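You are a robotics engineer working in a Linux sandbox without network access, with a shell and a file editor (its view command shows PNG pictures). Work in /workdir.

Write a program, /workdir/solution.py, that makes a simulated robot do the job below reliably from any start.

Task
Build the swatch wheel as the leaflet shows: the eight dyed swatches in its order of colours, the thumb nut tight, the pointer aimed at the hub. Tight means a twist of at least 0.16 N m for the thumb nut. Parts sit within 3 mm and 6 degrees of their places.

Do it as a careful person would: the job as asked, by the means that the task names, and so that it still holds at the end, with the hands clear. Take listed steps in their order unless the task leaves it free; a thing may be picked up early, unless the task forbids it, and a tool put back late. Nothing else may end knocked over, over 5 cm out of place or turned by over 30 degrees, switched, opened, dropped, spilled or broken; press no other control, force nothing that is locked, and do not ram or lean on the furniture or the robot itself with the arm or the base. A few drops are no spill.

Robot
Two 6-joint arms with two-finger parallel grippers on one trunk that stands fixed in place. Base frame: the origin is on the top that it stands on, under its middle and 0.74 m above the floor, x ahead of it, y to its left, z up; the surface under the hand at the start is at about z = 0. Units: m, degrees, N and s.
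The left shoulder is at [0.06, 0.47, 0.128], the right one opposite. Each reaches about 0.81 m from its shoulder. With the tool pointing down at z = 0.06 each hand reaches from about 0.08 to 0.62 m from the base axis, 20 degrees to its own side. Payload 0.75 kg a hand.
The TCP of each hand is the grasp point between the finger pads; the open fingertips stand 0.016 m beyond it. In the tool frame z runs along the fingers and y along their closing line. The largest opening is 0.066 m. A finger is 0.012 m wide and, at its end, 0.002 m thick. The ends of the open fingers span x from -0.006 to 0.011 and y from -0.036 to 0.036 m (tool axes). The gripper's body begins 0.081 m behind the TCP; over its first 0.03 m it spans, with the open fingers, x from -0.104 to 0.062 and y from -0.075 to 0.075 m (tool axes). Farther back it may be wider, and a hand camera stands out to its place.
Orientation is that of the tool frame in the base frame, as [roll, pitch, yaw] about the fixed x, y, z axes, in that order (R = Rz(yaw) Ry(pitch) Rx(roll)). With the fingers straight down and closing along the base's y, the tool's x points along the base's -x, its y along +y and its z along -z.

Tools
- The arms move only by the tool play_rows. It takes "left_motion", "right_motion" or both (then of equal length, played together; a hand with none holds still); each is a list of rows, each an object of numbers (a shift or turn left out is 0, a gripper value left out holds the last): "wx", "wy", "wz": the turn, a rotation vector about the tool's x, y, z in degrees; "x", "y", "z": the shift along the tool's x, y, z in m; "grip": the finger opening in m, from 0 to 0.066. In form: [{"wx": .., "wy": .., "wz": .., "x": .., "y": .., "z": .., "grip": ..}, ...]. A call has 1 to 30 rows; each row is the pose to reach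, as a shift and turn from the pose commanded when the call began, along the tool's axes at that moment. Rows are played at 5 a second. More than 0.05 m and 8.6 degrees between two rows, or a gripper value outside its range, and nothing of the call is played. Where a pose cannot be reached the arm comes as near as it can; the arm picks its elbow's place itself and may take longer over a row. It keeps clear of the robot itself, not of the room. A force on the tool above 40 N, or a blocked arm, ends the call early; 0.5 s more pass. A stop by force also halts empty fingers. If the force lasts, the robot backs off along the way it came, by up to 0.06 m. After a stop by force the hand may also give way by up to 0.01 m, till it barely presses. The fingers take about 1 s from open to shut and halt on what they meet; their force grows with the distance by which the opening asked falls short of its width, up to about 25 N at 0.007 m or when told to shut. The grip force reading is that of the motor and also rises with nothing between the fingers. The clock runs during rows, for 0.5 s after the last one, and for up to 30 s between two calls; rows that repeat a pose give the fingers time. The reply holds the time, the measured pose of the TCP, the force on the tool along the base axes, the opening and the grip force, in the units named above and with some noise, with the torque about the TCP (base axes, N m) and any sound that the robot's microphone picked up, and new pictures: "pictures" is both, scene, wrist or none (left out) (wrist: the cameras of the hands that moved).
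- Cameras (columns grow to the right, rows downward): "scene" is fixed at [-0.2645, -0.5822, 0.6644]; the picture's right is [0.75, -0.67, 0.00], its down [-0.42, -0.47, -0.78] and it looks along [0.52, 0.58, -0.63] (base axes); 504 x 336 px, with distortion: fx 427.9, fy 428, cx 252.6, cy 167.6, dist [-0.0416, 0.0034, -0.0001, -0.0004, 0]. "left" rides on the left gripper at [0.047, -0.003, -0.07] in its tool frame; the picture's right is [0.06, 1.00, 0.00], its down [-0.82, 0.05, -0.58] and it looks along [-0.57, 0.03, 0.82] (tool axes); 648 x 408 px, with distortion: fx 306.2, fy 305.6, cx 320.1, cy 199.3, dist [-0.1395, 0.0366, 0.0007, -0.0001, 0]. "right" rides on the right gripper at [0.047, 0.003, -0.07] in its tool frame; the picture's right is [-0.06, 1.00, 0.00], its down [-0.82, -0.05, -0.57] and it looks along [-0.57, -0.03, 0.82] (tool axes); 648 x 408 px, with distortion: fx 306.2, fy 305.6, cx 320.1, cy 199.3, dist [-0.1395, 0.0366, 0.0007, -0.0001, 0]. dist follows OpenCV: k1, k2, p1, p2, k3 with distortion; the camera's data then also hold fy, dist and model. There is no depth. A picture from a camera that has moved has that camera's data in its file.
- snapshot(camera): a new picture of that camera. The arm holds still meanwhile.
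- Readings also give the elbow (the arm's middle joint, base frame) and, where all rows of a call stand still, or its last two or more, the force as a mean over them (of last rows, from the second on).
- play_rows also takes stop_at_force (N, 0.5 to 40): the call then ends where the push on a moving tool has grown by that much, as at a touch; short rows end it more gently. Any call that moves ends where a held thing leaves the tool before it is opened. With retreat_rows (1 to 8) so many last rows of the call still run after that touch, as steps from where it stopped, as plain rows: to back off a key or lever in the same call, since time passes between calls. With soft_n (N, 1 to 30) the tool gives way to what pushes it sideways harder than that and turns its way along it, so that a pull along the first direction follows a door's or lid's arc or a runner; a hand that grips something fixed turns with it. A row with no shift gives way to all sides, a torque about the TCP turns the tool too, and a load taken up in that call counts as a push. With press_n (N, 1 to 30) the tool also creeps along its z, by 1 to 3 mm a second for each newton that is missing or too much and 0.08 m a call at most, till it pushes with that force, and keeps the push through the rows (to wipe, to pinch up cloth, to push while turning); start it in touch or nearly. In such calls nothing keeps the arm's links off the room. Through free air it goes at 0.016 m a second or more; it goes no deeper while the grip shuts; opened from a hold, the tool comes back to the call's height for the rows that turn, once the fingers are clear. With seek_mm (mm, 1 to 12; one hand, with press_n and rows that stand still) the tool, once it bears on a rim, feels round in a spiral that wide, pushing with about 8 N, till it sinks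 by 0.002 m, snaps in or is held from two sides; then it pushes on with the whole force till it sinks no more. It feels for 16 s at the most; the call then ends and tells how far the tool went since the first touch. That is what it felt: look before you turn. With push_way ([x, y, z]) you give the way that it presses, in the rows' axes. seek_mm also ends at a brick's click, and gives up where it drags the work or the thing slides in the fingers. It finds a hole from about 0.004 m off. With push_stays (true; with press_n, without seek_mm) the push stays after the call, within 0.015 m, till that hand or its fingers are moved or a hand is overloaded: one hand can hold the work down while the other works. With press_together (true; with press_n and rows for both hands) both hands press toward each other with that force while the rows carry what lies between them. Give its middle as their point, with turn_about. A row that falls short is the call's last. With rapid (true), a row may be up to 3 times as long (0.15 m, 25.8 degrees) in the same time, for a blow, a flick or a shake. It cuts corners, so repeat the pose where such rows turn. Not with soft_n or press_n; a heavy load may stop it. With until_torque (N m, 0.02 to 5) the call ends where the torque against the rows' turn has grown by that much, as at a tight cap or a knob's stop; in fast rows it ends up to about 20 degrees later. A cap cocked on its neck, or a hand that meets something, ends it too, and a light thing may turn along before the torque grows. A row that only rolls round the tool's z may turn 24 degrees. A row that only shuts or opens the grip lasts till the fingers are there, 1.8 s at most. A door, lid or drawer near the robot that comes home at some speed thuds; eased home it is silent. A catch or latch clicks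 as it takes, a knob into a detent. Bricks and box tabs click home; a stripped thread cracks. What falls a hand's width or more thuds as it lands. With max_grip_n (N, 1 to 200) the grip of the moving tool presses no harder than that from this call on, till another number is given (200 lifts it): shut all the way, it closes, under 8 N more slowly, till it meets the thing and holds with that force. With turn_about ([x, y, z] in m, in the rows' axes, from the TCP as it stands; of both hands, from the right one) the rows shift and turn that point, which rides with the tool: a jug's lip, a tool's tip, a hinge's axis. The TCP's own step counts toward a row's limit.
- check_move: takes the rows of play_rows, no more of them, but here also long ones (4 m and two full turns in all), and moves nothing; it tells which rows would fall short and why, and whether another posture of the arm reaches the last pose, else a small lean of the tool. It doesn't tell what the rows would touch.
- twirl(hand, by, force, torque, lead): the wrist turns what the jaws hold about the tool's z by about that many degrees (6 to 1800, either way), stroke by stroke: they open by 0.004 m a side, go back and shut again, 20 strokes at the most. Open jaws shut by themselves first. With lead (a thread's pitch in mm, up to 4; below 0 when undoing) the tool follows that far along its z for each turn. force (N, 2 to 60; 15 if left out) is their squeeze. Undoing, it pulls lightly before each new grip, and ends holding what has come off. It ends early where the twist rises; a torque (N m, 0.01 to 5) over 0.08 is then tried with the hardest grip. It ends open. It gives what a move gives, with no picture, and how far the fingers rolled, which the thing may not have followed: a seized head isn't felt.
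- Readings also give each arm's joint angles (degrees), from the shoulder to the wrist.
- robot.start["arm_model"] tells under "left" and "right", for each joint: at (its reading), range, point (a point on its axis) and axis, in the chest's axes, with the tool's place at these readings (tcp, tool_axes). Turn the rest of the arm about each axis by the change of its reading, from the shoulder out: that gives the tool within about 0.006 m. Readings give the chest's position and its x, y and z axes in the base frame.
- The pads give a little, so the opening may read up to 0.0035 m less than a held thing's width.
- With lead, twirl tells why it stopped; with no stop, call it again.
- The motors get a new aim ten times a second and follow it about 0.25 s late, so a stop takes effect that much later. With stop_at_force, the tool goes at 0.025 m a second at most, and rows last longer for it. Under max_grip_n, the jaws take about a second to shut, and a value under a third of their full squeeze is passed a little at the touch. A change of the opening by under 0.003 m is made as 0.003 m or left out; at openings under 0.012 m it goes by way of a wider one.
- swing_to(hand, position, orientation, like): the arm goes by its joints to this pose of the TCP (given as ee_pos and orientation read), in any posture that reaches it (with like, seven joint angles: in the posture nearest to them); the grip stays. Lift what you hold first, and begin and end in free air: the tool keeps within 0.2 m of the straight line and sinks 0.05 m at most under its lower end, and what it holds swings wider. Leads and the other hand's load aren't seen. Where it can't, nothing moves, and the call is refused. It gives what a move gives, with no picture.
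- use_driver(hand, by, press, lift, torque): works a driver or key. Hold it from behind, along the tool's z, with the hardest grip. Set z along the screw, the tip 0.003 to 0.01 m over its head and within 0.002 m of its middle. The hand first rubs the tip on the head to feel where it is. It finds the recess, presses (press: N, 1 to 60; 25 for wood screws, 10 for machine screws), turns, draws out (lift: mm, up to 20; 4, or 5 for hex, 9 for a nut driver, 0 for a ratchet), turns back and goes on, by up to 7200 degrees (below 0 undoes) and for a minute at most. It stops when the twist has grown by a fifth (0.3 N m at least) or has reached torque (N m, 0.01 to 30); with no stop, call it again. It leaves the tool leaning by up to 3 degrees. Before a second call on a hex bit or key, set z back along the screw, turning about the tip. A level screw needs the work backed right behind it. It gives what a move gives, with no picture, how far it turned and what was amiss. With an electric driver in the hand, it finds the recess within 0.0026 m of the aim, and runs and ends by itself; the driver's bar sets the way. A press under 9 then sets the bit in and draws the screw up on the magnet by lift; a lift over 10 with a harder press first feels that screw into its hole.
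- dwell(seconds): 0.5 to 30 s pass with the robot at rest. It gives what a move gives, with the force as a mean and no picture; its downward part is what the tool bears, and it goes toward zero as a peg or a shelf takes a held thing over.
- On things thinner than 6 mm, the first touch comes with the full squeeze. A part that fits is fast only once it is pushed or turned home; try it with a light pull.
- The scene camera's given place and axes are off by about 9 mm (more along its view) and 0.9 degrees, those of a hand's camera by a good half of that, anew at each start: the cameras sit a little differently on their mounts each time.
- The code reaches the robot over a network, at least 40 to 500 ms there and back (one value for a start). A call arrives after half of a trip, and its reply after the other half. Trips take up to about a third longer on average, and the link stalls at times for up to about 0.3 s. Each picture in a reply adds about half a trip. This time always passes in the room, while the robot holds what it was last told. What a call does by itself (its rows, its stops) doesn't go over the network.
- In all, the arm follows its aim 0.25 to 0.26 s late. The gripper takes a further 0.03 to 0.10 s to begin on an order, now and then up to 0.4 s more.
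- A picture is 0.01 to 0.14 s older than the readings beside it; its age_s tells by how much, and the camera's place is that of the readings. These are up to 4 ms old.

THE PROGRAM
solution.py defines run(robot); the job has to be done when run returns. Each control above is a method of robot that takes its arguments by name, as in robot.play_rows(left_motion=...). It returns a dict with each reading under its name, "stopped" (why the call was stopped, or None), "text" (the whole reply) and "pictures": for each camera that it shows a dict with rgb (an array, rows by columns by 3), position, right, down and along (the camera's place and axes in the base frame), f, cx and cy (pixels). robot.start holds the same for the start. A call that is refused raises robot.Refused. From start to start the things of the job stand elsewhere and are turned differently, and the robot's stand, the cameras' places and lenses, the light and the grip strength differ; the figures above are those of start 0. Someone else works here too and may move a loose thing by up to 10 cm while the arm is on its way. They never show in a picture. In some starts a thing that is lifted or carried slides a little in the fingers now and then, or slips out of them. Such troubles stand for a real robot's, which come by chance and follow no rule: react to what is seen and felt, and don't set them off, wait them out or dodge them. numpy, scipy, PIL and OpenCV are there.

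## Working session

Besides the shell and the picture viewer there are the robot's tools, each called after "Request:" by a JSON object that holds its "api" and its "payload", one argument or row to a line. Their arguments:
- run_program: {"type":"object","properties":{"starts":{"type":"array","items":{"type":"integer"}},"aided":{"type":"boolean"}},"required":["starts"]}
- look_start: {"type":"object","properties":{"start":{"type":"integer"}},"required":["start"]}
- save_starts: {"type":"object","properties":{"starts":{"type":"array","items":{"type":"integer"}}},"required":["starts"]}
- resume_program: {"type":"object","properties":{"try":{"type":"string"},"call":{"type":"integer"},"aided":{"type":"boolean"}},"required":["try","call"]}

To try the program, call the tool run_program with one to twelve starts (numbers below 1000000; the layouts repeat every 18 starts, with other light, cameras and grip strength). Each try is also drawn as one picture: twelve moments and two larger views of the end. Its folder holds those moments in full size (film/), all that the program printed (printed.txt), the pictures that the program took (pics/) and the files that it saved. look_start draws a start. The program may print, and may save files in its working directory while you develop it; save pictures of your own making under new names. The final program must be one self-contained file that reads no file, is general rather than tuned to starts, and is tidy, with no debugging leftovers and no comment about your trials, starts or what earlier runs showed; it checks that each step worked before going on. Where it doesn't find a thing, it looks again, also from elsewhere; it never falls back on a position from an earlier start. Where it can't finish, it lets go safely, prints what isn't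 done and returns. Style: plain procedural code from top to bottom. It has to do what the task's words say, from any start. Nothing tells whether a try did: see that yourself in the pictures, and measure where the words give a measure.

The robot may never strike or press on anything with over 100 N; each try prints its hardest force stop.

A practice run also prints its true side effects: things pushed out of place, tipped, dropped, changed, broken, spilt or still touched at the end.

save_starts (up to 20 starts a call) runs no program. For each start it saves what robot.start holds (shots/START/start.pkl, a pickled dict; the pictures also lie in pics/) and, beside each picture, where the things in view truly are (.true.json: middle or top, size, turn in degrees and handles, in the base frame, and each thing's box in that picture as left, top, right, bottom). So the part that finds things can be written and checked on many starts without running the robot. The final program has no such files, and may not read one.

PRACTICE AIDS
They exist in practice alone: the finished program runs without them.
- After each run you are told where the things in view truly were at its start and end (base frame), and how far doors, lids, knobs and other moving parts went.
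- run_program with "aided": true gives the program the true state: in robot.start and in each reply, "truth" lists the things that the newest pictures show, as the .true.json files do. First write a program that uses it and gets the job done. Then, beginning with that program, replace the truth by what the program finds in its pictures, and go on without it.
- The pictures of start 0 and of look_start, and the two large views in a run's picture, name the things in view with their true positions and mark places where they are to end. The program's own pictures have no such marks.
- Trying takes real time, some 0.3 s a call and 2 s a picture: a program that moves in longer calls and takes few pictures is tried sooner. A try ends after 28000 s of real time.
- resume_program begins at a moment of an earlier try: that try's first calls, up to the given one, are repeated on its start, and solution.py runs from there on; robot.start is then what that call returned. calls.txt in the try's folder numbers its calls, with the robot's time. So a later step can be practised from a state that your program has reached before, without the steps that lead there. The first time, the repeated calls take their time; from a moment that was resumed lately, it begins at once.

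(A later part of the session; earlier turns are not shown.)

Request:
{"api": "run_program", "payload": {
  "starts": [2001,3018,4011,5004,6018,7019],
  "aided": false
}}

```text
start 2001: the program ran to its end; ended at 1094 s after 524 calls; force stops 0; side effects: none; picture: runs/034_start2001/film.png
truly, at the start (base frame, m): wheel stand middle [0.335, 0.038, 0.057], turned -90.0 degrees; bearing collar middle [0.205, 0.107, 0.016], turned 77.0 degrees; ribbed wheel middle [0.333, 0.411, 0.021], turned 115.0 degrees; red swatch middle [0.355, -0.22, 0.018], turned 0.0 degrees; orange swatch middle [0.217, -0.094, 0.018], turned 16.0 degrees; yellow swatch middle [0.514, -0.234, 0.018], turned -75.0 degrees; green swatch middle [0.26, -0.315, 0.018], turned 10.0 degrees; teal swatch middle [0.355, -0.125, 0.018], turned 175.0 degrees; blue swatch middle [0.479, -0.086, 0.018], turned -52.0 degrees; purple swatch middle [0.224, -0.21, 0.018], turned 82.0 degrees; pink swatch middle [0.365, -0.334, 0.018], turned 146.0 degrees; hub cover middle [0.46, 0.21, 0.018], turned -90.0 degrees; hub spacer middle [0.44, 0.105, 0.014], turned 36.0 degrees; pointer post middle [0.511, -0.407, 0.007], turned -169.0 degrees; thumb nut middle [0.465, 0.036, 0.018], turned -114.0 degrees; swatch board middle [0.365, 0.06, 0.005], turned -90.0 degrees
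truly, at the end (base frame, m): wheel stand middle [0.335, 0.039, 0.057], turned -90.0 degrees; ribbed wheel middle [0.335, 0.071, 0.057], turned 0.0 degrees; red swatch middle [0.336, 0.009, 0.06], turned -89.0 degrees; orange swatch middle [0.291, 0.026, 0.06], turned -135.0 degrees; yellow swatch middle [0.273, 0.071, 0.06], turned -180.0 degrees; green swatch middle [0.291, 0.115, 0.06], turned 135.0 degrees; teal swatch middle [0.335, 0.135, 0.06], turned 90.0 degrees; blue swatch middle [0.38, 0.116, 0.06], turned 46.0 degrees; purple swatch middle [0.399, 0.071, 0.06], turned 0.0 degrees; pink swatch middle [0.38, 0.027, 0.06], turned -45.0 degrees; hub cover middle [0.335, 0.072, 0.079], turned -67.0 degrees; hub spacer middle [0.334, 0.071, 0.093], turned -44.0 degrees; pointer post middle [0.335, -0.032, 0.051], turned -89.0 degrees; thumb nut middle [0.335, 0.071, 0.107], turned 6.0 degrees
The swatch wheel is built.

start 3018: the program ran to its end; ended at 940 s after 494 calls; force stops 0; side effects: none; picture: runs/034_start3018/film.png
truly, at the start (base frame, m): wheel stand middle [0.335, 0.038, 0.057], turned -90.0 degrees; bearing collar middle [0.171, 0.264, 0.01], turned -56.0 degrees; ribbed wheel middle [0.381, 0.406, 0.021], turned -69.0 degrees; red swatch middle [0.353, -0.208, 0.018], turned -1.0 degrees; orange swatch middle [0.26, -0.125, 0.018], turned -170.0 degrees; yellow swatch middle [0.47, -0.22, 0.018], turned 169.0 degrees; green swatch middle [0.205, -0.357, 0.016], turned 36.0 degrees; teal swatch middle [0.355, -0.125, 0.018], turned 175.0 degrees; blue swatch middle [0.45, -0.125, 0.018], turned -5.0 degrees; purple swatch middle [0.22, -0.236, 0.018], turned 40.0 degrees; pink swatch middle [0.324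, -0.335, 0.018], turned 139.0 degrees; hub cover middle [0.429, 0.203, 0.018], turned 95.0 degrees; hub spacer middle [0.496, 0.082, 0.014], turned 15.0 degrees; pointer post middle [0.408, -0.283, 0.043], turned 179.0 degrees; thumb nut middle [0.48, 0.01, 0.018], turned -90.0 degrees; swatch board middle [0.365, 0.06, 0.005], turned -90.0 degrees
truly, at the end (base frame, m): wheel stand middle [0.334, 0.04, 0.057], turned -90.0 degrees; ribbed wheel middle [0.334, 0.072, 0.057], turned -180.0 degrees; red swatch middle [0.335, 0.009, 0.06], turned -90.0 degrees; orange swatch middle [0.29, 0.027, 0.06], turned -134.0 degrees; yellow swatch middle [0.27, 0.072, 0.06], turned -180.0 degrees; green swatch middle [0.29, 0.116, 0.06], turned 135.0 degrees; teal swatch middle [0.334, 0.135, 0.06], turned 90.0 degrees; blue swatch middle [0.378, 0.117, 0.06], turned 45.0 degrees; purple swatch middle [0.397, 0.072, 0.06], turned 0.0 degrees; pink swatch middle [0.379, 0.028, 0.06], turned -45.0 degrees; hub cover middle [0.334, 0.072, 0.079], turned 149.0 degrees; hub spacer middle [0.334, 0.072, 0.093], turned 140.0 degrees; pointer post middle [0.334, -0.032, 0.051], turned -90.0 degrees; thumb nut middle [0.334, 0.072, 0.107], turned 42.0 degrees
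The swatch wheel is built.

start 4011: the program ran to its end; ended at 981 s after 512 calls; force stops 0; side effects: none; picture: runs/034_start4011/film.png
truly, at the start (base frame, m): wheel stand middle [0.335, -0.012, 0.057], turned -90.0 degrees; bearing collar middle [0.252, 0.224, 0.019], turned -130.0 degrees; ribbed wheel middle [0.312, 0.399, 0.021], turned 90.0 degrees; red swatch middle [0.355, -0.27, 0.018], turned 0.0 degrees; orange swatch middle [0.199, -0.093, 0.015], turned -81.0 degrees; yellow swatch middle [0.45, -0.27, 0.018], turned -15.0 degrees; green swatch middle [0.225, -0.359, 0.018], turned 110.0 degrees; teal swatch middle [0.355, -0.175, 0.018], turned 175.0 degrees; blue swatch middle [0.45, -0.175, 0.018], turned -5.0 degrees; purple swatch middle [0.26, -0.27, 0.018], turned 165.0 degrees; pink swatch middle [0.355, -0.365, 0.018], turned 5.0 degrees; hub cover middle [0.46, 0.16, 0.018], turned -90.0 degrees; hub spacer middle [0.452, 0.058, 0.014], turned 117.0 degrees; pointer post middle [0.454, -0.468, 0.022], turned -118.0 degrees; thumb nut middle [0.442, -0.018, 0.018], turned 110.0 degrees; swatch board middle [0.365, 0.01, 0.005], turned -90.0 degrees
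truly, at the end (base frame, m): wheel stand middle [0.335, -0.011, 0.057], turned -90.0 degrees; ribbed wheel middle [0.335, 0.022, 0.057], turned 0.0 degrees; red swatch middle [0.335, -0.041, 0.06], turned -90.0 degrees; orange swatch middle [0.291, -0.023, 0.06], turned -136.0 degrees; yellow swatch middle [0.272, 0.022, 0.06], turned 180.0 degrees; green swatch middle [0.291, 0.066, 0.06], turned 135.0 degrees; teal swatch middle [0.336, 0.084, 0.06], turned 90.0 degrees; blue swatch middle [0.38, 0.065, 0.06], turned 45.0 degrees; purple swatch middle [0.398, 0.021, 0.06], turned -1.0 degrees; pink swatch middle [0.379, -0.023, 0.06], turned -45.0 degrees; hub cover middle [0.335, 0.021, 0.079], turned -54.0 degrees; hub spacer middle [0.335, 0.021, 0.093], turned 33.0 degrees; pointer post middle [0.335, -0.082, 0.051], turned -90.0 degrees; thumb nut middle [0.335, 0.021, 0.107], turned 171.0 degrees
The swatch wheel is built.

start 5004: the program ran to its end; ended at 982 s after 451 calls; force stops 0; side effects: none; picture: runs/034_start5004/film.png
truly, at the start (base frame, m): wheel stand middle [0.335, 0.038, 0.057], turned -90.0 degrees; bearing collar middle [0.256, 0.263, 0.019], turned 47.0 degrees; ribbed wheel middle [0.356, 0.432, 0.021], turned -107.0 degrees; red swatch middle [0.347, -0.213, 0.018], turned 167.0 degrees; yellow swatch middle [0.45, -0.22, 0.018], turned -15.0 degrees; green swatch middle [0.205, -0.322, 0.016], turned -25.0 degrees; teal swatch middle [0.355, -0.125, 0.018], turned 175.0 degrees; blue swatch middle [0.487, -0.111, 0.018], turned 7.0 degrees; purple swatch middle [0.26, -0.22, 0.018], turned 165.0 degrees; pink swatch middle [0.383, -0.326, 0.018], turned 26.0 degrees; hub cover middle [0.353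, 0.227, 0.018], turned -76.0 degrees; hub spacer middle [0.479, -0.031, 0.014], turned -114.0 degrees; pointer post middle [0.489, -0.34, 0.043], turned -38.0 degrees; thumb nut middle [0.454, 0.04, 0.018], turned 5.0 degrees; swatch board middle [0.365, 0.06, 0.005], turned -90.0 degrees; swatch leaflet middle [0.639, 0.13, 0.133], turned -90.0 degrees
truly, at the end (base frame, m): wheel stand middle [0.335, 0.038, 0.057], turned -90.0 degrees; ribbed wheel middle [0.335, 0.07, 0.057], turned 135.0 degrees; red swatch middle [0.336, 0.007, 0.06], turned -90.0 degrees; orange swatch middle [0.291, 0.026, 0.06], turned -135.0 degrees; yellow swatch middle [0.272, 0.07, 0.06], turned -180.0 degrees; green swatch middle [0.29, 0.115, 0.06], turned 135.0 degrees; teal swatch middle [0.336, 0.134, 0.06], turned 90.0 degrees; blue swatch middle [0.379, 0.115, 0.06], turned 45.0 degrees; purple swatch middle [0.399, 0.07, 0.06], turned 0.0 degrees; pink swatch middle [0.381, 0.026, 0.06], turned -45.0 degrees; hub cover middle [0.336, 0.07, 0.079], turned -41.0 degrees; hub spacer middle [0.335, 0.07, 0.093], turned -130.0 degrees; pointer post middle [0.335, -0.033, 0.051], turned -89.0 degrees; thumb nut middle [0.335, 0.07, 0.107], turned -122.0 degrees
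The swatch wheel is built.

start 6018: the program ran to its end; ended at 1016 s after 496 calls; force stops 0; side effects: none; picture: runs/034_start6018/film.png
truly, at the start (base frame, m): wheel stand middle [0.276, 0.091, 0.057], turned 88.0 degrees; bearing collar middle [0.138, 0.08, 0.01], turned -100.0 degrees; ribbed wheel middle [0.291, 0.377, 0.021], turned 129.0 degrees; red swatch middle [0.291, -0.32, 0.018], turned -7.0 degrees; orange swatch middle [0.176, -0.167, 0.018], turned 123.0 degrees; yellow swatch middle [0.434, -0.297, 0.018], turned 66.0 degrees; green swatch middle [0.197, -0.404, 0.018], turned 95.0 degrees; teal swatch middle [0.305, -0.175, 0.018], turned 175.0 degrees; blue swatch middle [0.415, -0.163, 0.018], turned -127.0 degrees; purple swatch middle [0.176, -0.273, 0.018], turned 14.0 degrees; pink swatch middle [0.316, -0.416, 0.018], turned 120.0 degrees; hub cover middle [0.41, 0.16, 0.018], turned -90.0 degrees; hub spacer middle [0.406, -0.092, 0.014], turned -126.0 degrees; pointer post middle [0.371, -0.449, 0.007], turned -27.0 degrees; thumb nut middle [0.41, -0.009, 0.018], turned 51.0 degrees
truly, at the end (base frame, m): wheel stand middle [0.276, 0.092, 0.057], turned 88.0 degrees; ribbed wheel middle [0.275, 0.06, 0.057], turned 178.0 degrees; red swatch middle [0.277, 0.123, 0.06], turned 87.0 degrees; orange swatch middle [0.322, 0.103, 0.06], turned 43.0 degrees; yellow swatch middle [0.338, 0.058, 0.06], turned -2.0 degrees; green swatch middle [0.318, 0.014, 0.06], turned -47.0 degrees; teal swatch middle [0.273, -0.003, 0.06], turned -92.0 degrees; blue swatch middle [0.229, 0.017, 0.06], turned -137.0 degrees; purple swatch middle [0.213, 0.062, 0.06], turned 178.0 degrees; pink swatch middle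 [0.232, 0.107, 0.06], turned 133.0 degrees; hub cover middle [0.275, 0.06, 0.079], turned -39.0 degrees; hub spacer middle [0.275, 0.06, 0.093], turned 178.0 degrees; pointer post middle [0.28, 0.163, 0.051], turned 88.0 degrees; thumb nut middle [0.275, 0.06, 0.107], turned 140.0 degrees
The swatch wheel is built.

start 7019: the program ran to its end; ended at 922 s after 487 calls; force stops 0; side effects: none; picture: runs/034_start7019/film.png
truly, at the start (base frame, m): wheel stand middle [0.332, 0.051, 0.057], turned -89.0 degrees; bearing collar middle [0.204, 0.128, 0.017], turned -113.0 degrees; ribbed wheel middle [0.356, 0.407, 0.021], turned -66.0 degrees; red swatch middle [0.384, -0.202, 0.018], turned -68.0 degrees; orange swatch middle [0.259, -0.113, 0.018], turned -169.0 degrees; yellow swatch middle [0.494, -0.245, 0.018], turned -108.0 degrees; green swatch middle [0.202, -0.3, 0.015], turned 176.0 degrees; teal swatch middle [0.354, -0.112, 0.018], turned 176.0 degrees; blue swatch middle [0.455, -0.066, 0.018], turned 91.0 degrees; purple swatch middle [0.26, -0.208, 0.018], turned 166.0 degrees; pink swatch middle [0.385, -0.306, 0.018], turned 47.0 degrees; hub cover middle [0.456, 0.224, 0.018], turned -89.0 degrees; hub spacer middle [0.467, 0.076, 0.014], turned 91.0 degrees; pointer post middle [0.473, -0.326, 0.043], turned 107.0 degrees; thumb nut middle [0.456, 0.003, 0.018], turned 24.0 degrees; swatch board middle [0.362, 0.073, 0.005], turned -89.0 degrees
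truly, at the end (base frame, m): wheel stand middle [0.332, 0.052, 0.057], turned -90.0 degrees; ribbed wheel middle [0.332, 0.084, 0.057], turned -179.0 degrees; red swatch middle [0.333, 0.021, 0.06], turned -89.0 degrees; orange swatch middle [0.288, 0.038, 0.06], turned -135.0 degrees; yellow swatch middle [0.269, 0.083, 0.06], turned -179.0 degrees; green swatch middle [0.286, 0.127, 0.06], turned 136.0 degrees; teal swatch middle [0.331, 0.148, 0.06], turned 91.0 degrees; blue swatch middle [0.375, 0.129, 0.06], turned 46.0 degrees; purple swatch middle [0.396, 0.085, 0.06], turned 2.0 degrees; pink swatch middle [0.377, 0.04, 0.06], turned -43.0 degrees; hub cover middle [0.332, 0.084, 0.079], turned -47.0 degrees; hub spacer middle [0.332, 0.084, 0.093], turned -154.0 degrees; pointer post middle [0.332, -0.019, 0.051], turned -89.0 degrees; thumb nut middle [0.332, 0.084, 0.107], turned 89.0 degrees
The swatch wheel is built.
```

```bash
cd /workdir; ls runs/034_start2001 runs/034_start2001/film; for d in runs/034_*; do echo $d $(ls $d/pics/*.png | wc -l) $(cut -d' ' -f4- $d/calls.txt | sort | uniq -c | tr '\n' ';'); done
```

```text
runs/034_start2001:
calls.txt
film
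film.png
pics
printed.txt
solution.py

runs/034_start2001/film:
00_0s.png
01_48s.png
02_75s.png
03_122s.png
04_203s.png
05_260s.png
06_365s.png
07_454s.png
08_624s.png
09_854s.png
10_956s.png
11_1094s.png
runs/034_start2001 121 402 play_rows; 118 snapshot; 4 swing_to;
runs/034_start3018 107 386 play_rows; 104 snapshot; 4 swing_to;
runs/034_start4011 111 400 play_rows; 108 snapshot; 4 swing_to;
runs/034_start5004 106 344 play_rows; 103 snapshot; 4 swing_to;
runs/034_start6018 113 382 play_rows; 110 snapshot; 4 swing_to;
runs/034_start7019 107 379 play_rows; 104 snapshot; 4 swing_to;
```

View /workdir/runs/034_start2001/film.png

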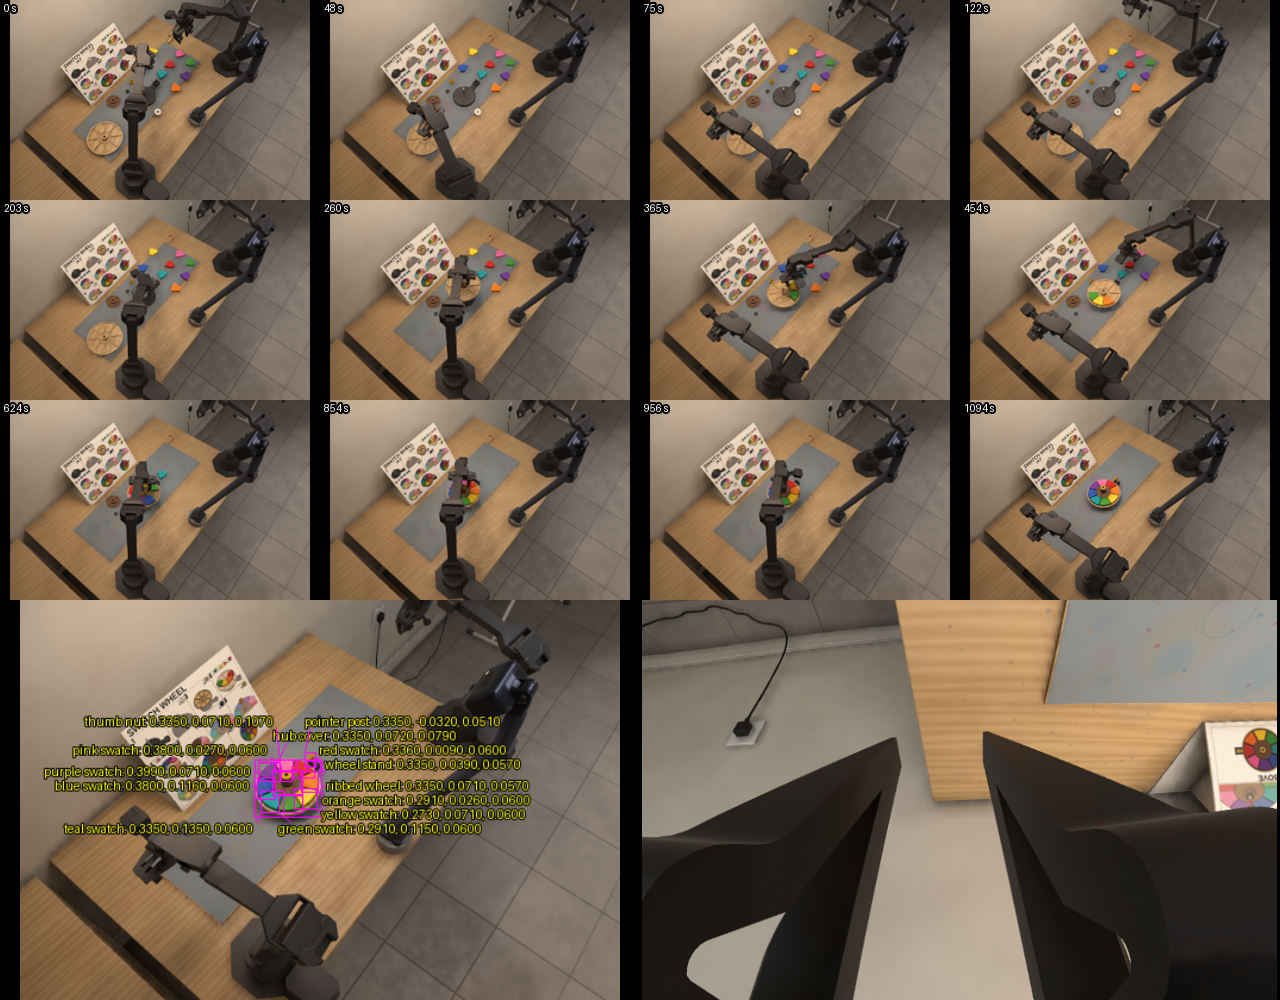

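Request:
{"api": "run_program", "payload": {
  "starts": [8017,9010,10024,11009,12007,13004],
  "aided": false
}}

```text
start 8017: the program ran to its end; ended at 938 s after 500 calls; force stops 0; side effects: none; picture: runs/035_start8017/film.png
truly, at the start (base frame, m): wheel stand middle [0.328, 0.047, 0.057], turned -91.0 degrees; bearing collar middle [0.232, 0.191, 0.019], turned -58.0 degrees; ribbed wheel middle [0.379, 0.446, 0.021], turned -131.0 degrees; red swatch middle [0.344, -0.212, 0.018], turned -1.0 degrees; orange swatch middle [0.25, -0.115, 0.018], turned -171.0 degrees; yellow swatch middle [0.437, -0.238, 0.018], turned -105.0 degrees; green swatch middle [0.265, -0.31, 0.018], turned 25.0 degrees; teal swatch middle [0.345, -0.117, 0.018], turned 174.0 degrees; blue swatch middle [0.44, -0.118, 0.018], turned -6.0 degrees; purple swatch middle [0.248, -0.21, 0.018], turned 164.0 degrees; pink swatch middle [0.37, -0.37, 0.016], turned 58.0 degrees; hub cover middle [0.456, 0.217, 0.018], turned -91.0 degrees; hub spacer middle [0.501, -0.049, 0.014], turned -131.0 degrees; pointer post middle [0.537, -0.305, 0.007], turned 81.0 degrees; thumb nut middle [0.429, 0.002, 0.018], turned 175.0 degrees; swatch board middle [0.358, 0.068, 0.005], turned -91.0 degrees
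truly, at the end (base frame, m): wheel stand middle [0.328, 0.046, 0.057], turned -91.0 degrees; ribbed wheel middle [0.329, 0.078, 0.057], turned 135.0 degrees; red swatch middle [0.329, 0.014, 0.06], turned -90.0 degrees; orange swatch middle [0.284, 0.033, 0.06], turned -134.0 degrees; yellow swatch middle [0.267, 0.078, 0.06], turned 179.0 degrees; green swatch middle [0.285, 0.122, 0.06], turned 135.0 degrees; teal swatch middle [0.329, 0.14, 0.06], turned 90.0 degrees; blue swatch middle [0.374, 0.122, 0.06], turned 44.0 degrees; purple swatch middle [0.393, 0.078, 0.06], turned -1.0 degrees; pink swatch middle [0.374, 0.033, 0.06], turned -45.0 degrees; hub cover middle [0.329, 0.078, 0.079], turned -46.0 degrees; hub spacer middle [0.329, 0.078, 0.093], turned -76.0 degrees; pointer post middle [0.327, -0.025, 0.051], turned -91.0 degrees; thumb nut middle [0.329, 0.078, 0.107], turned -135.0 degrees
The swatch wheel is built.

start 9010: the program ran to its end; ended at 992 s after 495 calls; force stops 0; side effects: none; picture: runs/035_start9010/film.png
truly, at the start (base frame, m): wheel stand middle [0.285, -0.012, 0.057], turned -90.0 degrees; bearing collar middle [0.152, -0.037, 0.015], turned 136.0 degrees; ribbed wheel middle [0.272, 0.361, 0.021], turned -66.0 degrees; red swatch middle [0.318, -0.28, 0.018], turned 171.0 degrees; orange swatch middle [0.184, -0.183, 0.018], turned -22.0 degrees; yellow swatch middle [0.4, -0.27, 0.018], turned -15.0 degrees; green swatch middle [0.226, -0.317, 0.018], turned 38.0 degrees; teal swatch middle [0.305, -0.175, 0.018], turned 175.0 degrees; blue swatch middle [0.4, -0.175, 0.018], turned -5.0 degrees; purple swatch middle [0.126, -0.315, 0.009], turned 81.0 degrees; pink swatch middle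 [0.327, -0.399, 0.018], turned 74.0 degrees; hub cover middle [0.41, 0.16, 0.018], turned -90.0 degrees; hub spacer middle [0.41, 0.084, 0.014], turned -35.0 degrees; pointer post middle [0.501, -0.386, 0.007], turned -55.0 degrees; thumb nut middle [0.451, -0.08, 0.018], turned 157.0 degrees
truly, at the end (base frame, m): wheel stand middle [0.285, -0.012, 0.057], turned -90.0 degrees; ribbed wheel middle [0.285, 0.02, 0.057], turned -180.0 degrees; red swatch middle [0.285, -0.043, 0.06], turned -90.0 degrees; orange swatch middle [0.241, -0.025, 0.06], turned -134.0 degrees; yellow swatch middle [0.222, 0.019, 0.06], turned -180.0 degrees; green swatch middle [0.24, 0.063, 0.06], turned 136.0 degrees; teal swatch middle [0.284, 0.083, 0.06], turned 91.0 degrees; blue swatch middle [0.33, 0.064, 0.06], turned 46.0 degrees; purple swatch middle [0.348, 0.02, 0.06], turned 1.0 degrees; pink swatch middle [0.33, -0.025, 0.06], turned -45.0 degrees; hub cover middle [0.285, 0.019, 0.079], turned -58.0 degrees; hub spacer middle [0.285, 0.019, 0.093], turned 45.0 degrees; pointer post middle [0.285, -0.084, 0.051], turned -89.0 degrees; thumb nut middle [0.285, 0.02, 0.107], turned 60.0 degrees
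The swatch wheel is built.

start 10024: the program ran to its end; ended at 977 s after 507 calls; force stops 0; side effects: none; picture: runs/035_start10024/film.png
truly, at the start (base frame, m): wheel stand middle [0.335, 0.038, 0.057], turned -90.0 degrees; bearing collar middle [0.128, 0.218, 0.01], turned 36.0 degrees; ribbed wheel middle [0.345, 0.36, 0.021], turned -90.0 degrees; red swatch middle [0.355, -0.22, 0.018], turned 0.0 degrees; orange swatch middle [0.203, -0.086, 0.015], turned -11.0 degrees; yellow swatch middle [0.485, -0.267, 0.018], turned -44.0 degrees; green swatch middle [0.226, -0.333, 0.018], turned -6.0 degrees; teal swatch middle [0.369, -0.128, 0.018], turned 106.0 degrees; blue swatch middle [0.45, -0.125, 0.018], turned -5.0 degrees; purple swatch middle [0.26, -0.22, 0.018], turned 165.0 degrees; pink swatch middle [0.38, -0.31, 0.018], turned 14.0 degrees; hub cover middle [0.46, 0.21, 0.018], turned -90.0 degrees; hub spacer middle [0.446, 0.0, 0.014], turned -74.0 degrees; pointer post middle [0.41, -0.397, 0.022], turned -22.0 degrees; thumb nut middle [0.502, -0.049, 0.018], turned 131.0 degrees; swatch board middle [0.365, 0.06, 0.005], turned -90.0 degrees
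truly, at the end (base frame, m): wheel stand middle [0.334, 0.039, 0.057], turned -90.0 degrees; ribbed wheel middle [0.334, 0.071, 0.057], turned -180.0 degrees; red swatch middle [0.334, 0.009, 0.06], turned -90.0 degrees; orange swatch middle [0.289, 0.026, 0.06], turned -135.0 degrees; yellow swatch middle [0.271, 0.071, 0.06], turned -180.0 degrees; green swatch middle [0.29, 0.115, 0.06], turned 135.0 degrees; teal swatch middle [0.334, 0.134, 0.06], turned 90.0 degrees; blue swatch middle [0.378, 0.117, 0.06], turned 45.0 degrees; purple swatch middle [0.397, 0.071, 0.06], turned 0.0 degrees; pink swatch middle [0.378, 0.027, 0.06], turned -44.0 degrees; hub cover middle [0.334, 0.071, 0.079], turned -30.0 degrees; hub spacer middle [0.334, 0.071, 0.093], turned -108.0 degrees; pointer post middle [0.334, -0.032, 0.051], turned -89.0 degrees; thumb nut middle [0.334, 0.071, 0.107], turned 1.0 degrees
The swatch wheel is built.

start 11009: the program ran to its end; ended at 1108 s after 493 calls; force stops 0; side effects: none; picture: runs/035_start11009/film.png
truly, at the start (base frame, m): wheel stand middle [0.335, 0.038, 0.057], turned -90.0 degrees; bearing collar middle [0.208, 0.034, 0.017], turned -111.0 degrees; ribbed wheel middle [0.332, 0.384, 0.021], turned -81.0 degrees; red swatch middle [0.355, -0.22, 0.018], turned 0.0 degrees; orange swatch middle [0.216, -0.106, 0.018], turned 89.0 degrees; yellow swatch middle [0.487, -0.18, 0.018], turned 9.0 degrees; teal swatch middle [0.376, -0.119, 0.018], turned -110.0 degrees; blue swatch middle [0.48, -0.071, 0.018], turned 122.0 degrees; purple swatch middle [0.213, -0.183, 0.018], turned -175.0 degrees; pink swatch middle [0.362, -0.362, 0.018], turned 155.0 degrees; hub cover middle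 [0.46, 0.21, 0.018], turned -90.0 degrees; hub spacer middle [0.367, 0.195, 0.014], turned -153.0 degrees; pointer post middle [0.539, -0.311, 0.034], turned -174.0 degrees; thumb nut middle [0.48, 0.01, 0.018], turned -90.0 degrees; swatch board middle [0.365, 0.06, 0.005], turned -90.0 degrees; swatch leaflet middle [0.64, 0.011, 0.133], turned -88.0 degrees
truly, at the end (base frame, m): wheel stand middle [0.335, 0.039, 0.057], turned -90.0 degrees; ribbed wheel middle [0.335, 0.071, 0.057], turned 180.0 degrees; red swatch middle [0.335, 0.008, 0.06], turned -90.0 degrees; orange swatch middle [0.29, 0.027, 0.06], turned -135.0 degrees; yellow swatch middle [0.272, 0.072, 0.06], turned 179.0 degrees; green swatch middle [0.291, 0.116, 0.06], turned 134.0 degrees; teal swatch middle [0.335, 0.135, 0.06], turned 90.0 degrees; blue swatch middle [0.38, 0.116, 0.06], turned 45.0 degrees; purple swatch middle [0.398, 0.071, 0.06], turned 1.0 degrees; pink swatch middle [0.38, 0.026, 0.06], turned -45.0 degrees; hub cover middle [0.335, 0.071, 0.079], turned -133.0 degrees; pointer post middle [0.335, -0.032, 0.051], turned -90.0 degrees; thumb nut middle [0.335, 0.071, 0.107], turned -131.0 degrees
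The swatch wheel is built.

start 12007: the program ran to its end; ended at 853 s after 447 calls; force stops 0; side effects: none; picture: runs/035_start12007/film.png
truly, at the start (base frame, m): wheel stand middle [0.285, -0.012, 0.057], turned -90.0 degrees; bearing collar middle [0.116, -0.139, 0.01], turned -57.0 degrees; ribbed wheel middle [0.268, 0.397, 0.021], turned 28.0 degrees; red swatch middle [0.305, -0.27, 0.018], turned 0.0 degrees; orange swatch middle [0.21, -0.175, 0.018], turned -170.0 degrees; yellow swatch middle [0.4, -0.27, 0.018], turned -15.0 degrees; green swatch middle [0.191, -0.373, 0.018], turned -73.0 degrees; teal swatch middle [0.305, -0.175, 0.018], turned 175.0 degrees; blue swatch middle [0.423, -0.15, 0.018], turned 12.0 degrees; purple swatch middle [0.21, -0.27, 0.018], turned 165.0 degrees; pink swatch middle [0.319, -0.373, 0.018], turned -117.0 degrees; hub cover middle [0.421, 0.2, 0.018], turned 11.0 degrees; hub spacer middle [0.418, 0.041, 0.014], turned -123.0 degrees; pointer post middle [0.446, -0.391, 0.043], turned 178.0 degrees; thumb nut middle [0.444, -0.055, 0.018], turned 77.0 degrees; swatch board middle [0.315, 0.01, 0.005], turned -90.0 degrees
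truly, at the end (base frame, m): wheel stand middle [0.284, -0.01, 0.057], turned -90.0 degrees; ribbed wheel middle [0.284, 0.023, 0.057], turned -90.0 degrees; red swatch middle [0.284, -0.041, 0.06], turned -91.0 degrees; orange swatch middle [0.24, -0.022, 0.06], turned -135.0 degrees; yellow swatch middle [0.221, 0.022, 0.06], turned 180.0 degrees; green swatch middle [0.239, 0.067, 0.06], turned 136.0 degrees; teal swatch middle [0.284, 0.085, 0.06], turned 90.0 degrees; blue swatch middle [0.328, 0.067, 0.06], turned 44.0 degrees; purple swatch middle [0.346, 0.022, 0.06], turned 0.0 degrees; pink swatch middle [0.328, -0.022, 0.06], turned -44.0 degrees; hub cover middle [0.284, 0.022, 0.079], turned 43.0 degrees; hub spacer middle [0.283, 0.022, 0.093], turned -15.0 degrees; pointer post middle [0.284, -0.081, 0.051], turned -90.0 degrees; thumb nut middle [0.284, 0.022, 0.107], turned 141.0 degrees
The swatch wheel is built.

start 13004: the program ran to its end; ended at 980 s after 512 calls; force stops 0; side effects: none; picture: runs/035_start13004/film.png
truly, at the start (base frame, m): wheel stand middle [0.335, 0.038, 0.057], turned -90.0 degrees; bearing collar middle [0.161, 0.242, 0.01], turned -48.0 degrees; ribbed wheel middle [0.32, 0.44, 0.021], turned -78.0 degrees; red swatch middle [0.355, -0.22, 0.018], turned 0.0 degrees; orange swatch middle [0.197, -0.11, 0.014], turned -76.0 degrees; yellow swatch middle [0.45, -0.22, 0.018], turned -15.0 degrees; green swatch middle [0.26, -0.315, 0.018], turned 10.0 degrees; teal swatch middle [0.381, -0.129, 0.018], turned 113.0 degrees; blue swatch middle [0.481, -0.1, 0.018], turned 143.0 degrees; purple swatch middle [0.26, -0.22, 0.018], turned 165.0 degrees; pink swatch middle [0.372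, -0.32, 0.018], turned 73.0 degrees; hub cover middle [0.432, 0.234, 0.018], turned -50.0 degrees; hub spacer middle [0.437, 0.093, 0.014], turned 19.0 degrees; pointer post middle [0.481, -0.318, 0.043], turned 158.0 degrees; thumb nut middle [0.49, -0.011, 0.018], turned 152.0 degrees; swatch board middle [0.365, 0.06, 0.005], turned -90.0 degrees
truly, at the end (base frame, m): wheel stand middle [0.335, 0.038, 0.057], turned -90.0 degrees; ribbed wheel middle [0.335, 0.07, 0.057], turned -180.0 degrees; red swatch middle [0.335, 0.007, 0.06], turned -90.0 degrees; orange swatch middle [0.29, 0.025, 0.06], turned -135.0 degrees; yellow swatch middle [0.272, 0.07, 0.06], turned -179.0 degrees; green swatch middle [0.289, 0.115, 0.06], turned 136.0 degrees; teal swatch middle [0.335, 0.134, 0.06], turned 91.0 degrees; blue swatch middle [0.38, 0.116, 0.06], turned 45.0 degrees; purple swatch middle [0.398, 0.071, 0.06], turned 0.0 degrees; pink swatch middle [0.379, 0.026, 0.06], turned -44.0 degrees; hub cover middle [0.335, 0.071, 0.079], turned -100.0 degrees; hub spacer middle [0.334, 0.07, 0.093], turned 51.0 degrees; pointer post middle [0.335, -0.033, 0.051], turned -90.0 degrees; thumb nut middle [0.335, 0.07, 0.107], turned -105.0 degrees
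The swatch wheel is built.
```

```bash
cd /workdir; md5sum solution.py runs/03[45]*/solution.py | cut -c1-32 | sort | uniq -c; for d in runs/03[45]_*; do echo $d $(tail -1 $d/calls.txt) '|' $(grep swing $d/calls.txt | awk '{print $1"@"$2}'); done; ls runs/035_start11009/pics/*.png | tail -32 | xargs -n1 basename | tr '\n' ' '; python3 - <<'E'
import glob,cv2,numpy as np
ims=[]
for d in sorted(glob.glob('runs/03[45]_*')):
    f=sorted(glob.glob(d+'/pics/*.png'))[-1]; im=cv2.resize(cv2.imread(f),None,fx=.72,fy=.72,interpolation=cv2.INTER_AREA)
    cv2.putText(im,d.split('start')[1],(4,16),0,.55,(0,255,255),2); ims.append(im)
cv2.imwrite('tmp/ends.png',np.vstack([np.hstack(ims[i:i+4]) for i in (0,4,8)]))
E
```

```text
     13 e34c8638b06ccb921f6c091867807a97
runs/034_start2001 524 1094.0 s play_rows | 1@1.1 2@2.1 479@1007.4 481@1012.9
runs/034_start3018 494 939.7 s play_rows | 1@0.9 2@1.7 463@881.6 465@886.9
runs/034_start4011 512 981.1 s play_rows | 1@0.9 2@1.8 474@908.1 476@913.8
runs/034_start5004 451 981.5 s play_rows | 1@1.1 2@2.1 426@925.9 428@931.7
runs/034_start6018 496 1016.0 s play_rows | 1@0.8 2@1.7 446@925.9 448@931.5
runs/034_start7019 487 921.8 s play_rows | 1@0.9 2@1.7 462@872.2 464@877.1
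runs/035_start10024 507 976.8 s play_rows | 1@1.0 2@1.9 466@902.6 468@907.8
runs/035_start11009 493 1108.0 s play_rows | 1@0.9 2@2.1 469@1055.1 471@1061.0
runs/035_start12007 447 853.3 s play_rows | 1@0.8 2@1.6 424@809.9 426@815.3
runs/035_start13004 512 979.7 s play_rows | 1@0.9 2@1.7 485@929.8 487@935.1
runs/035_start8017 500 937.6 s play_rows | 1@0.9 2@1.7 444@845.2 446@850.4
runs/035_start9010 495 992.1 s play_rows | 1@1.0 2@1.9 452@904.9 454@910.5
364_left.png 366_left.png 368_left.png 374_left.png 377_left.png 386_left.png 388_left.png 394_left.png 396_left.png 406_left.png 409_right.png 417_right.png 420_right.png 425_right.png 428_left.png 435_left.png 437_left.png 447_left.png 449_left.png 454_left.png 463_left.png 471_left.png 479_left.png 488_left.png 495_left.png 506_left.png 518_left.png 523_right.png 529_right.png 532_right.png 540_right.png 543_left.png 
```

View /workdir/tmp/ends.png

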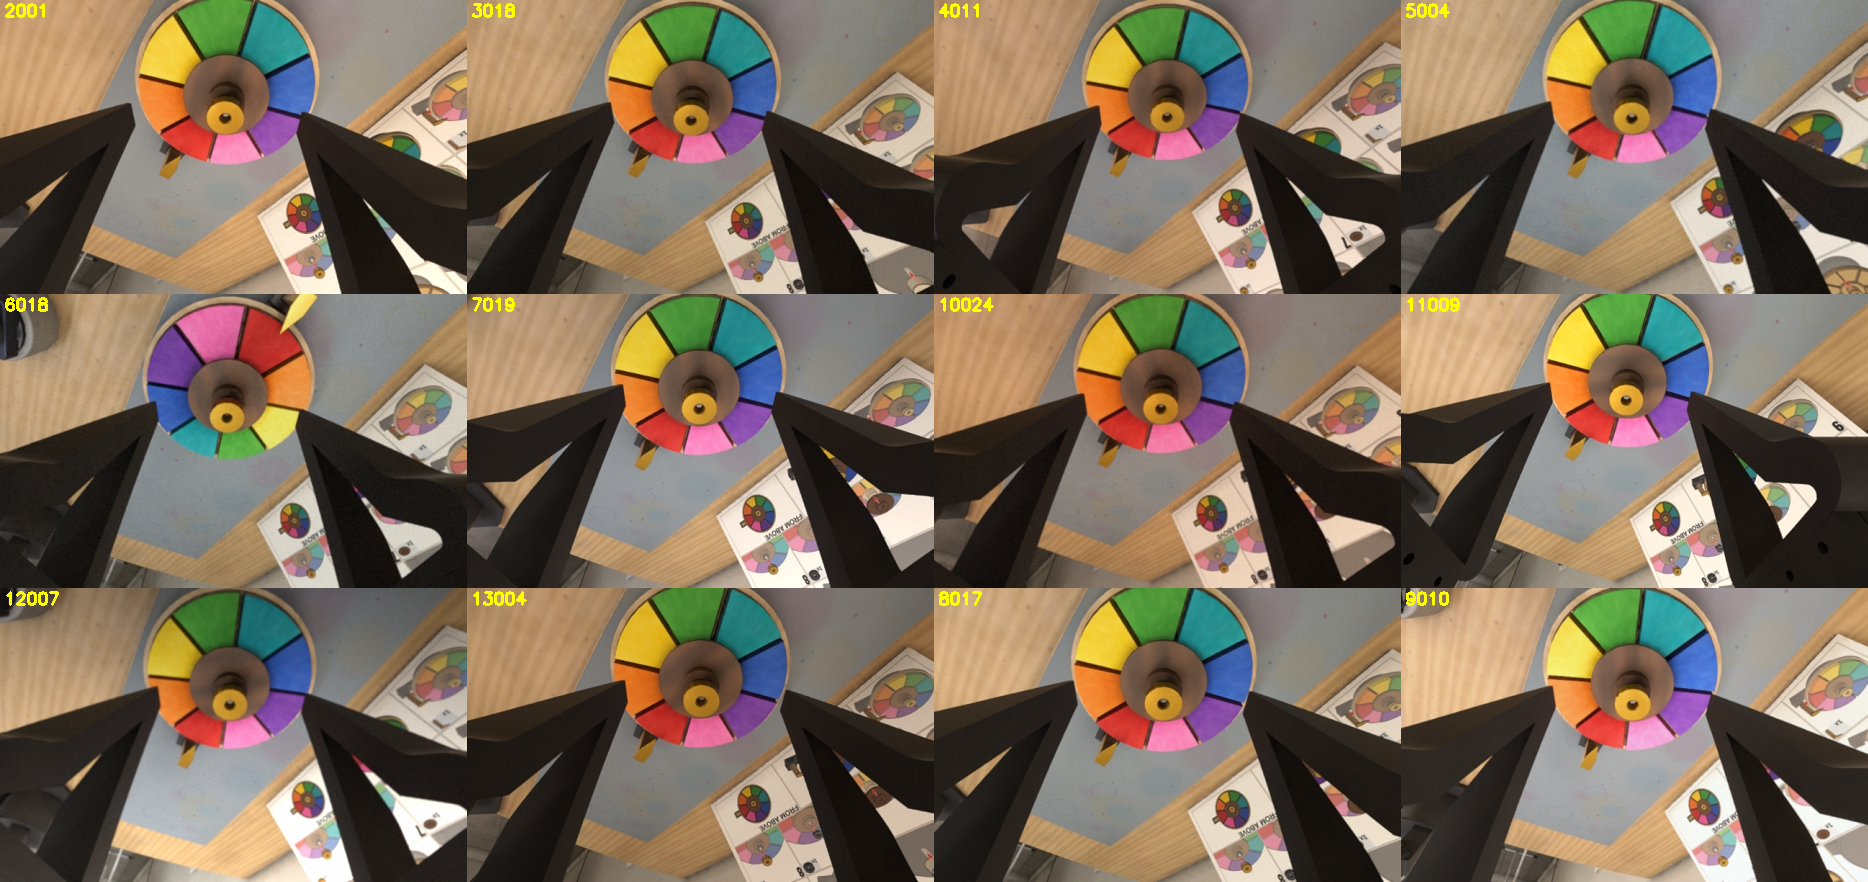

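```bash
cd /workdir && python3 - <<'E'
import glob,cv2,numpy as np
a=cv2.imread('runs/035_start11009/pics/543_left.png')[60:200,240:380]
b=cv2.imread('runs/035_start11009/pics/406_left.png'); c=cv2.imread('runs/035_start11009/pics/437_left.png')
a=cv2.resize((255*(a/255)**.6).astype('u1'),(408,408),interpolation=cv2.INTER_CUBIC)
cv2.imwrite('tmp/sp.png',np.hstack([b,c,a]))
E
```

```text
(no output)
```

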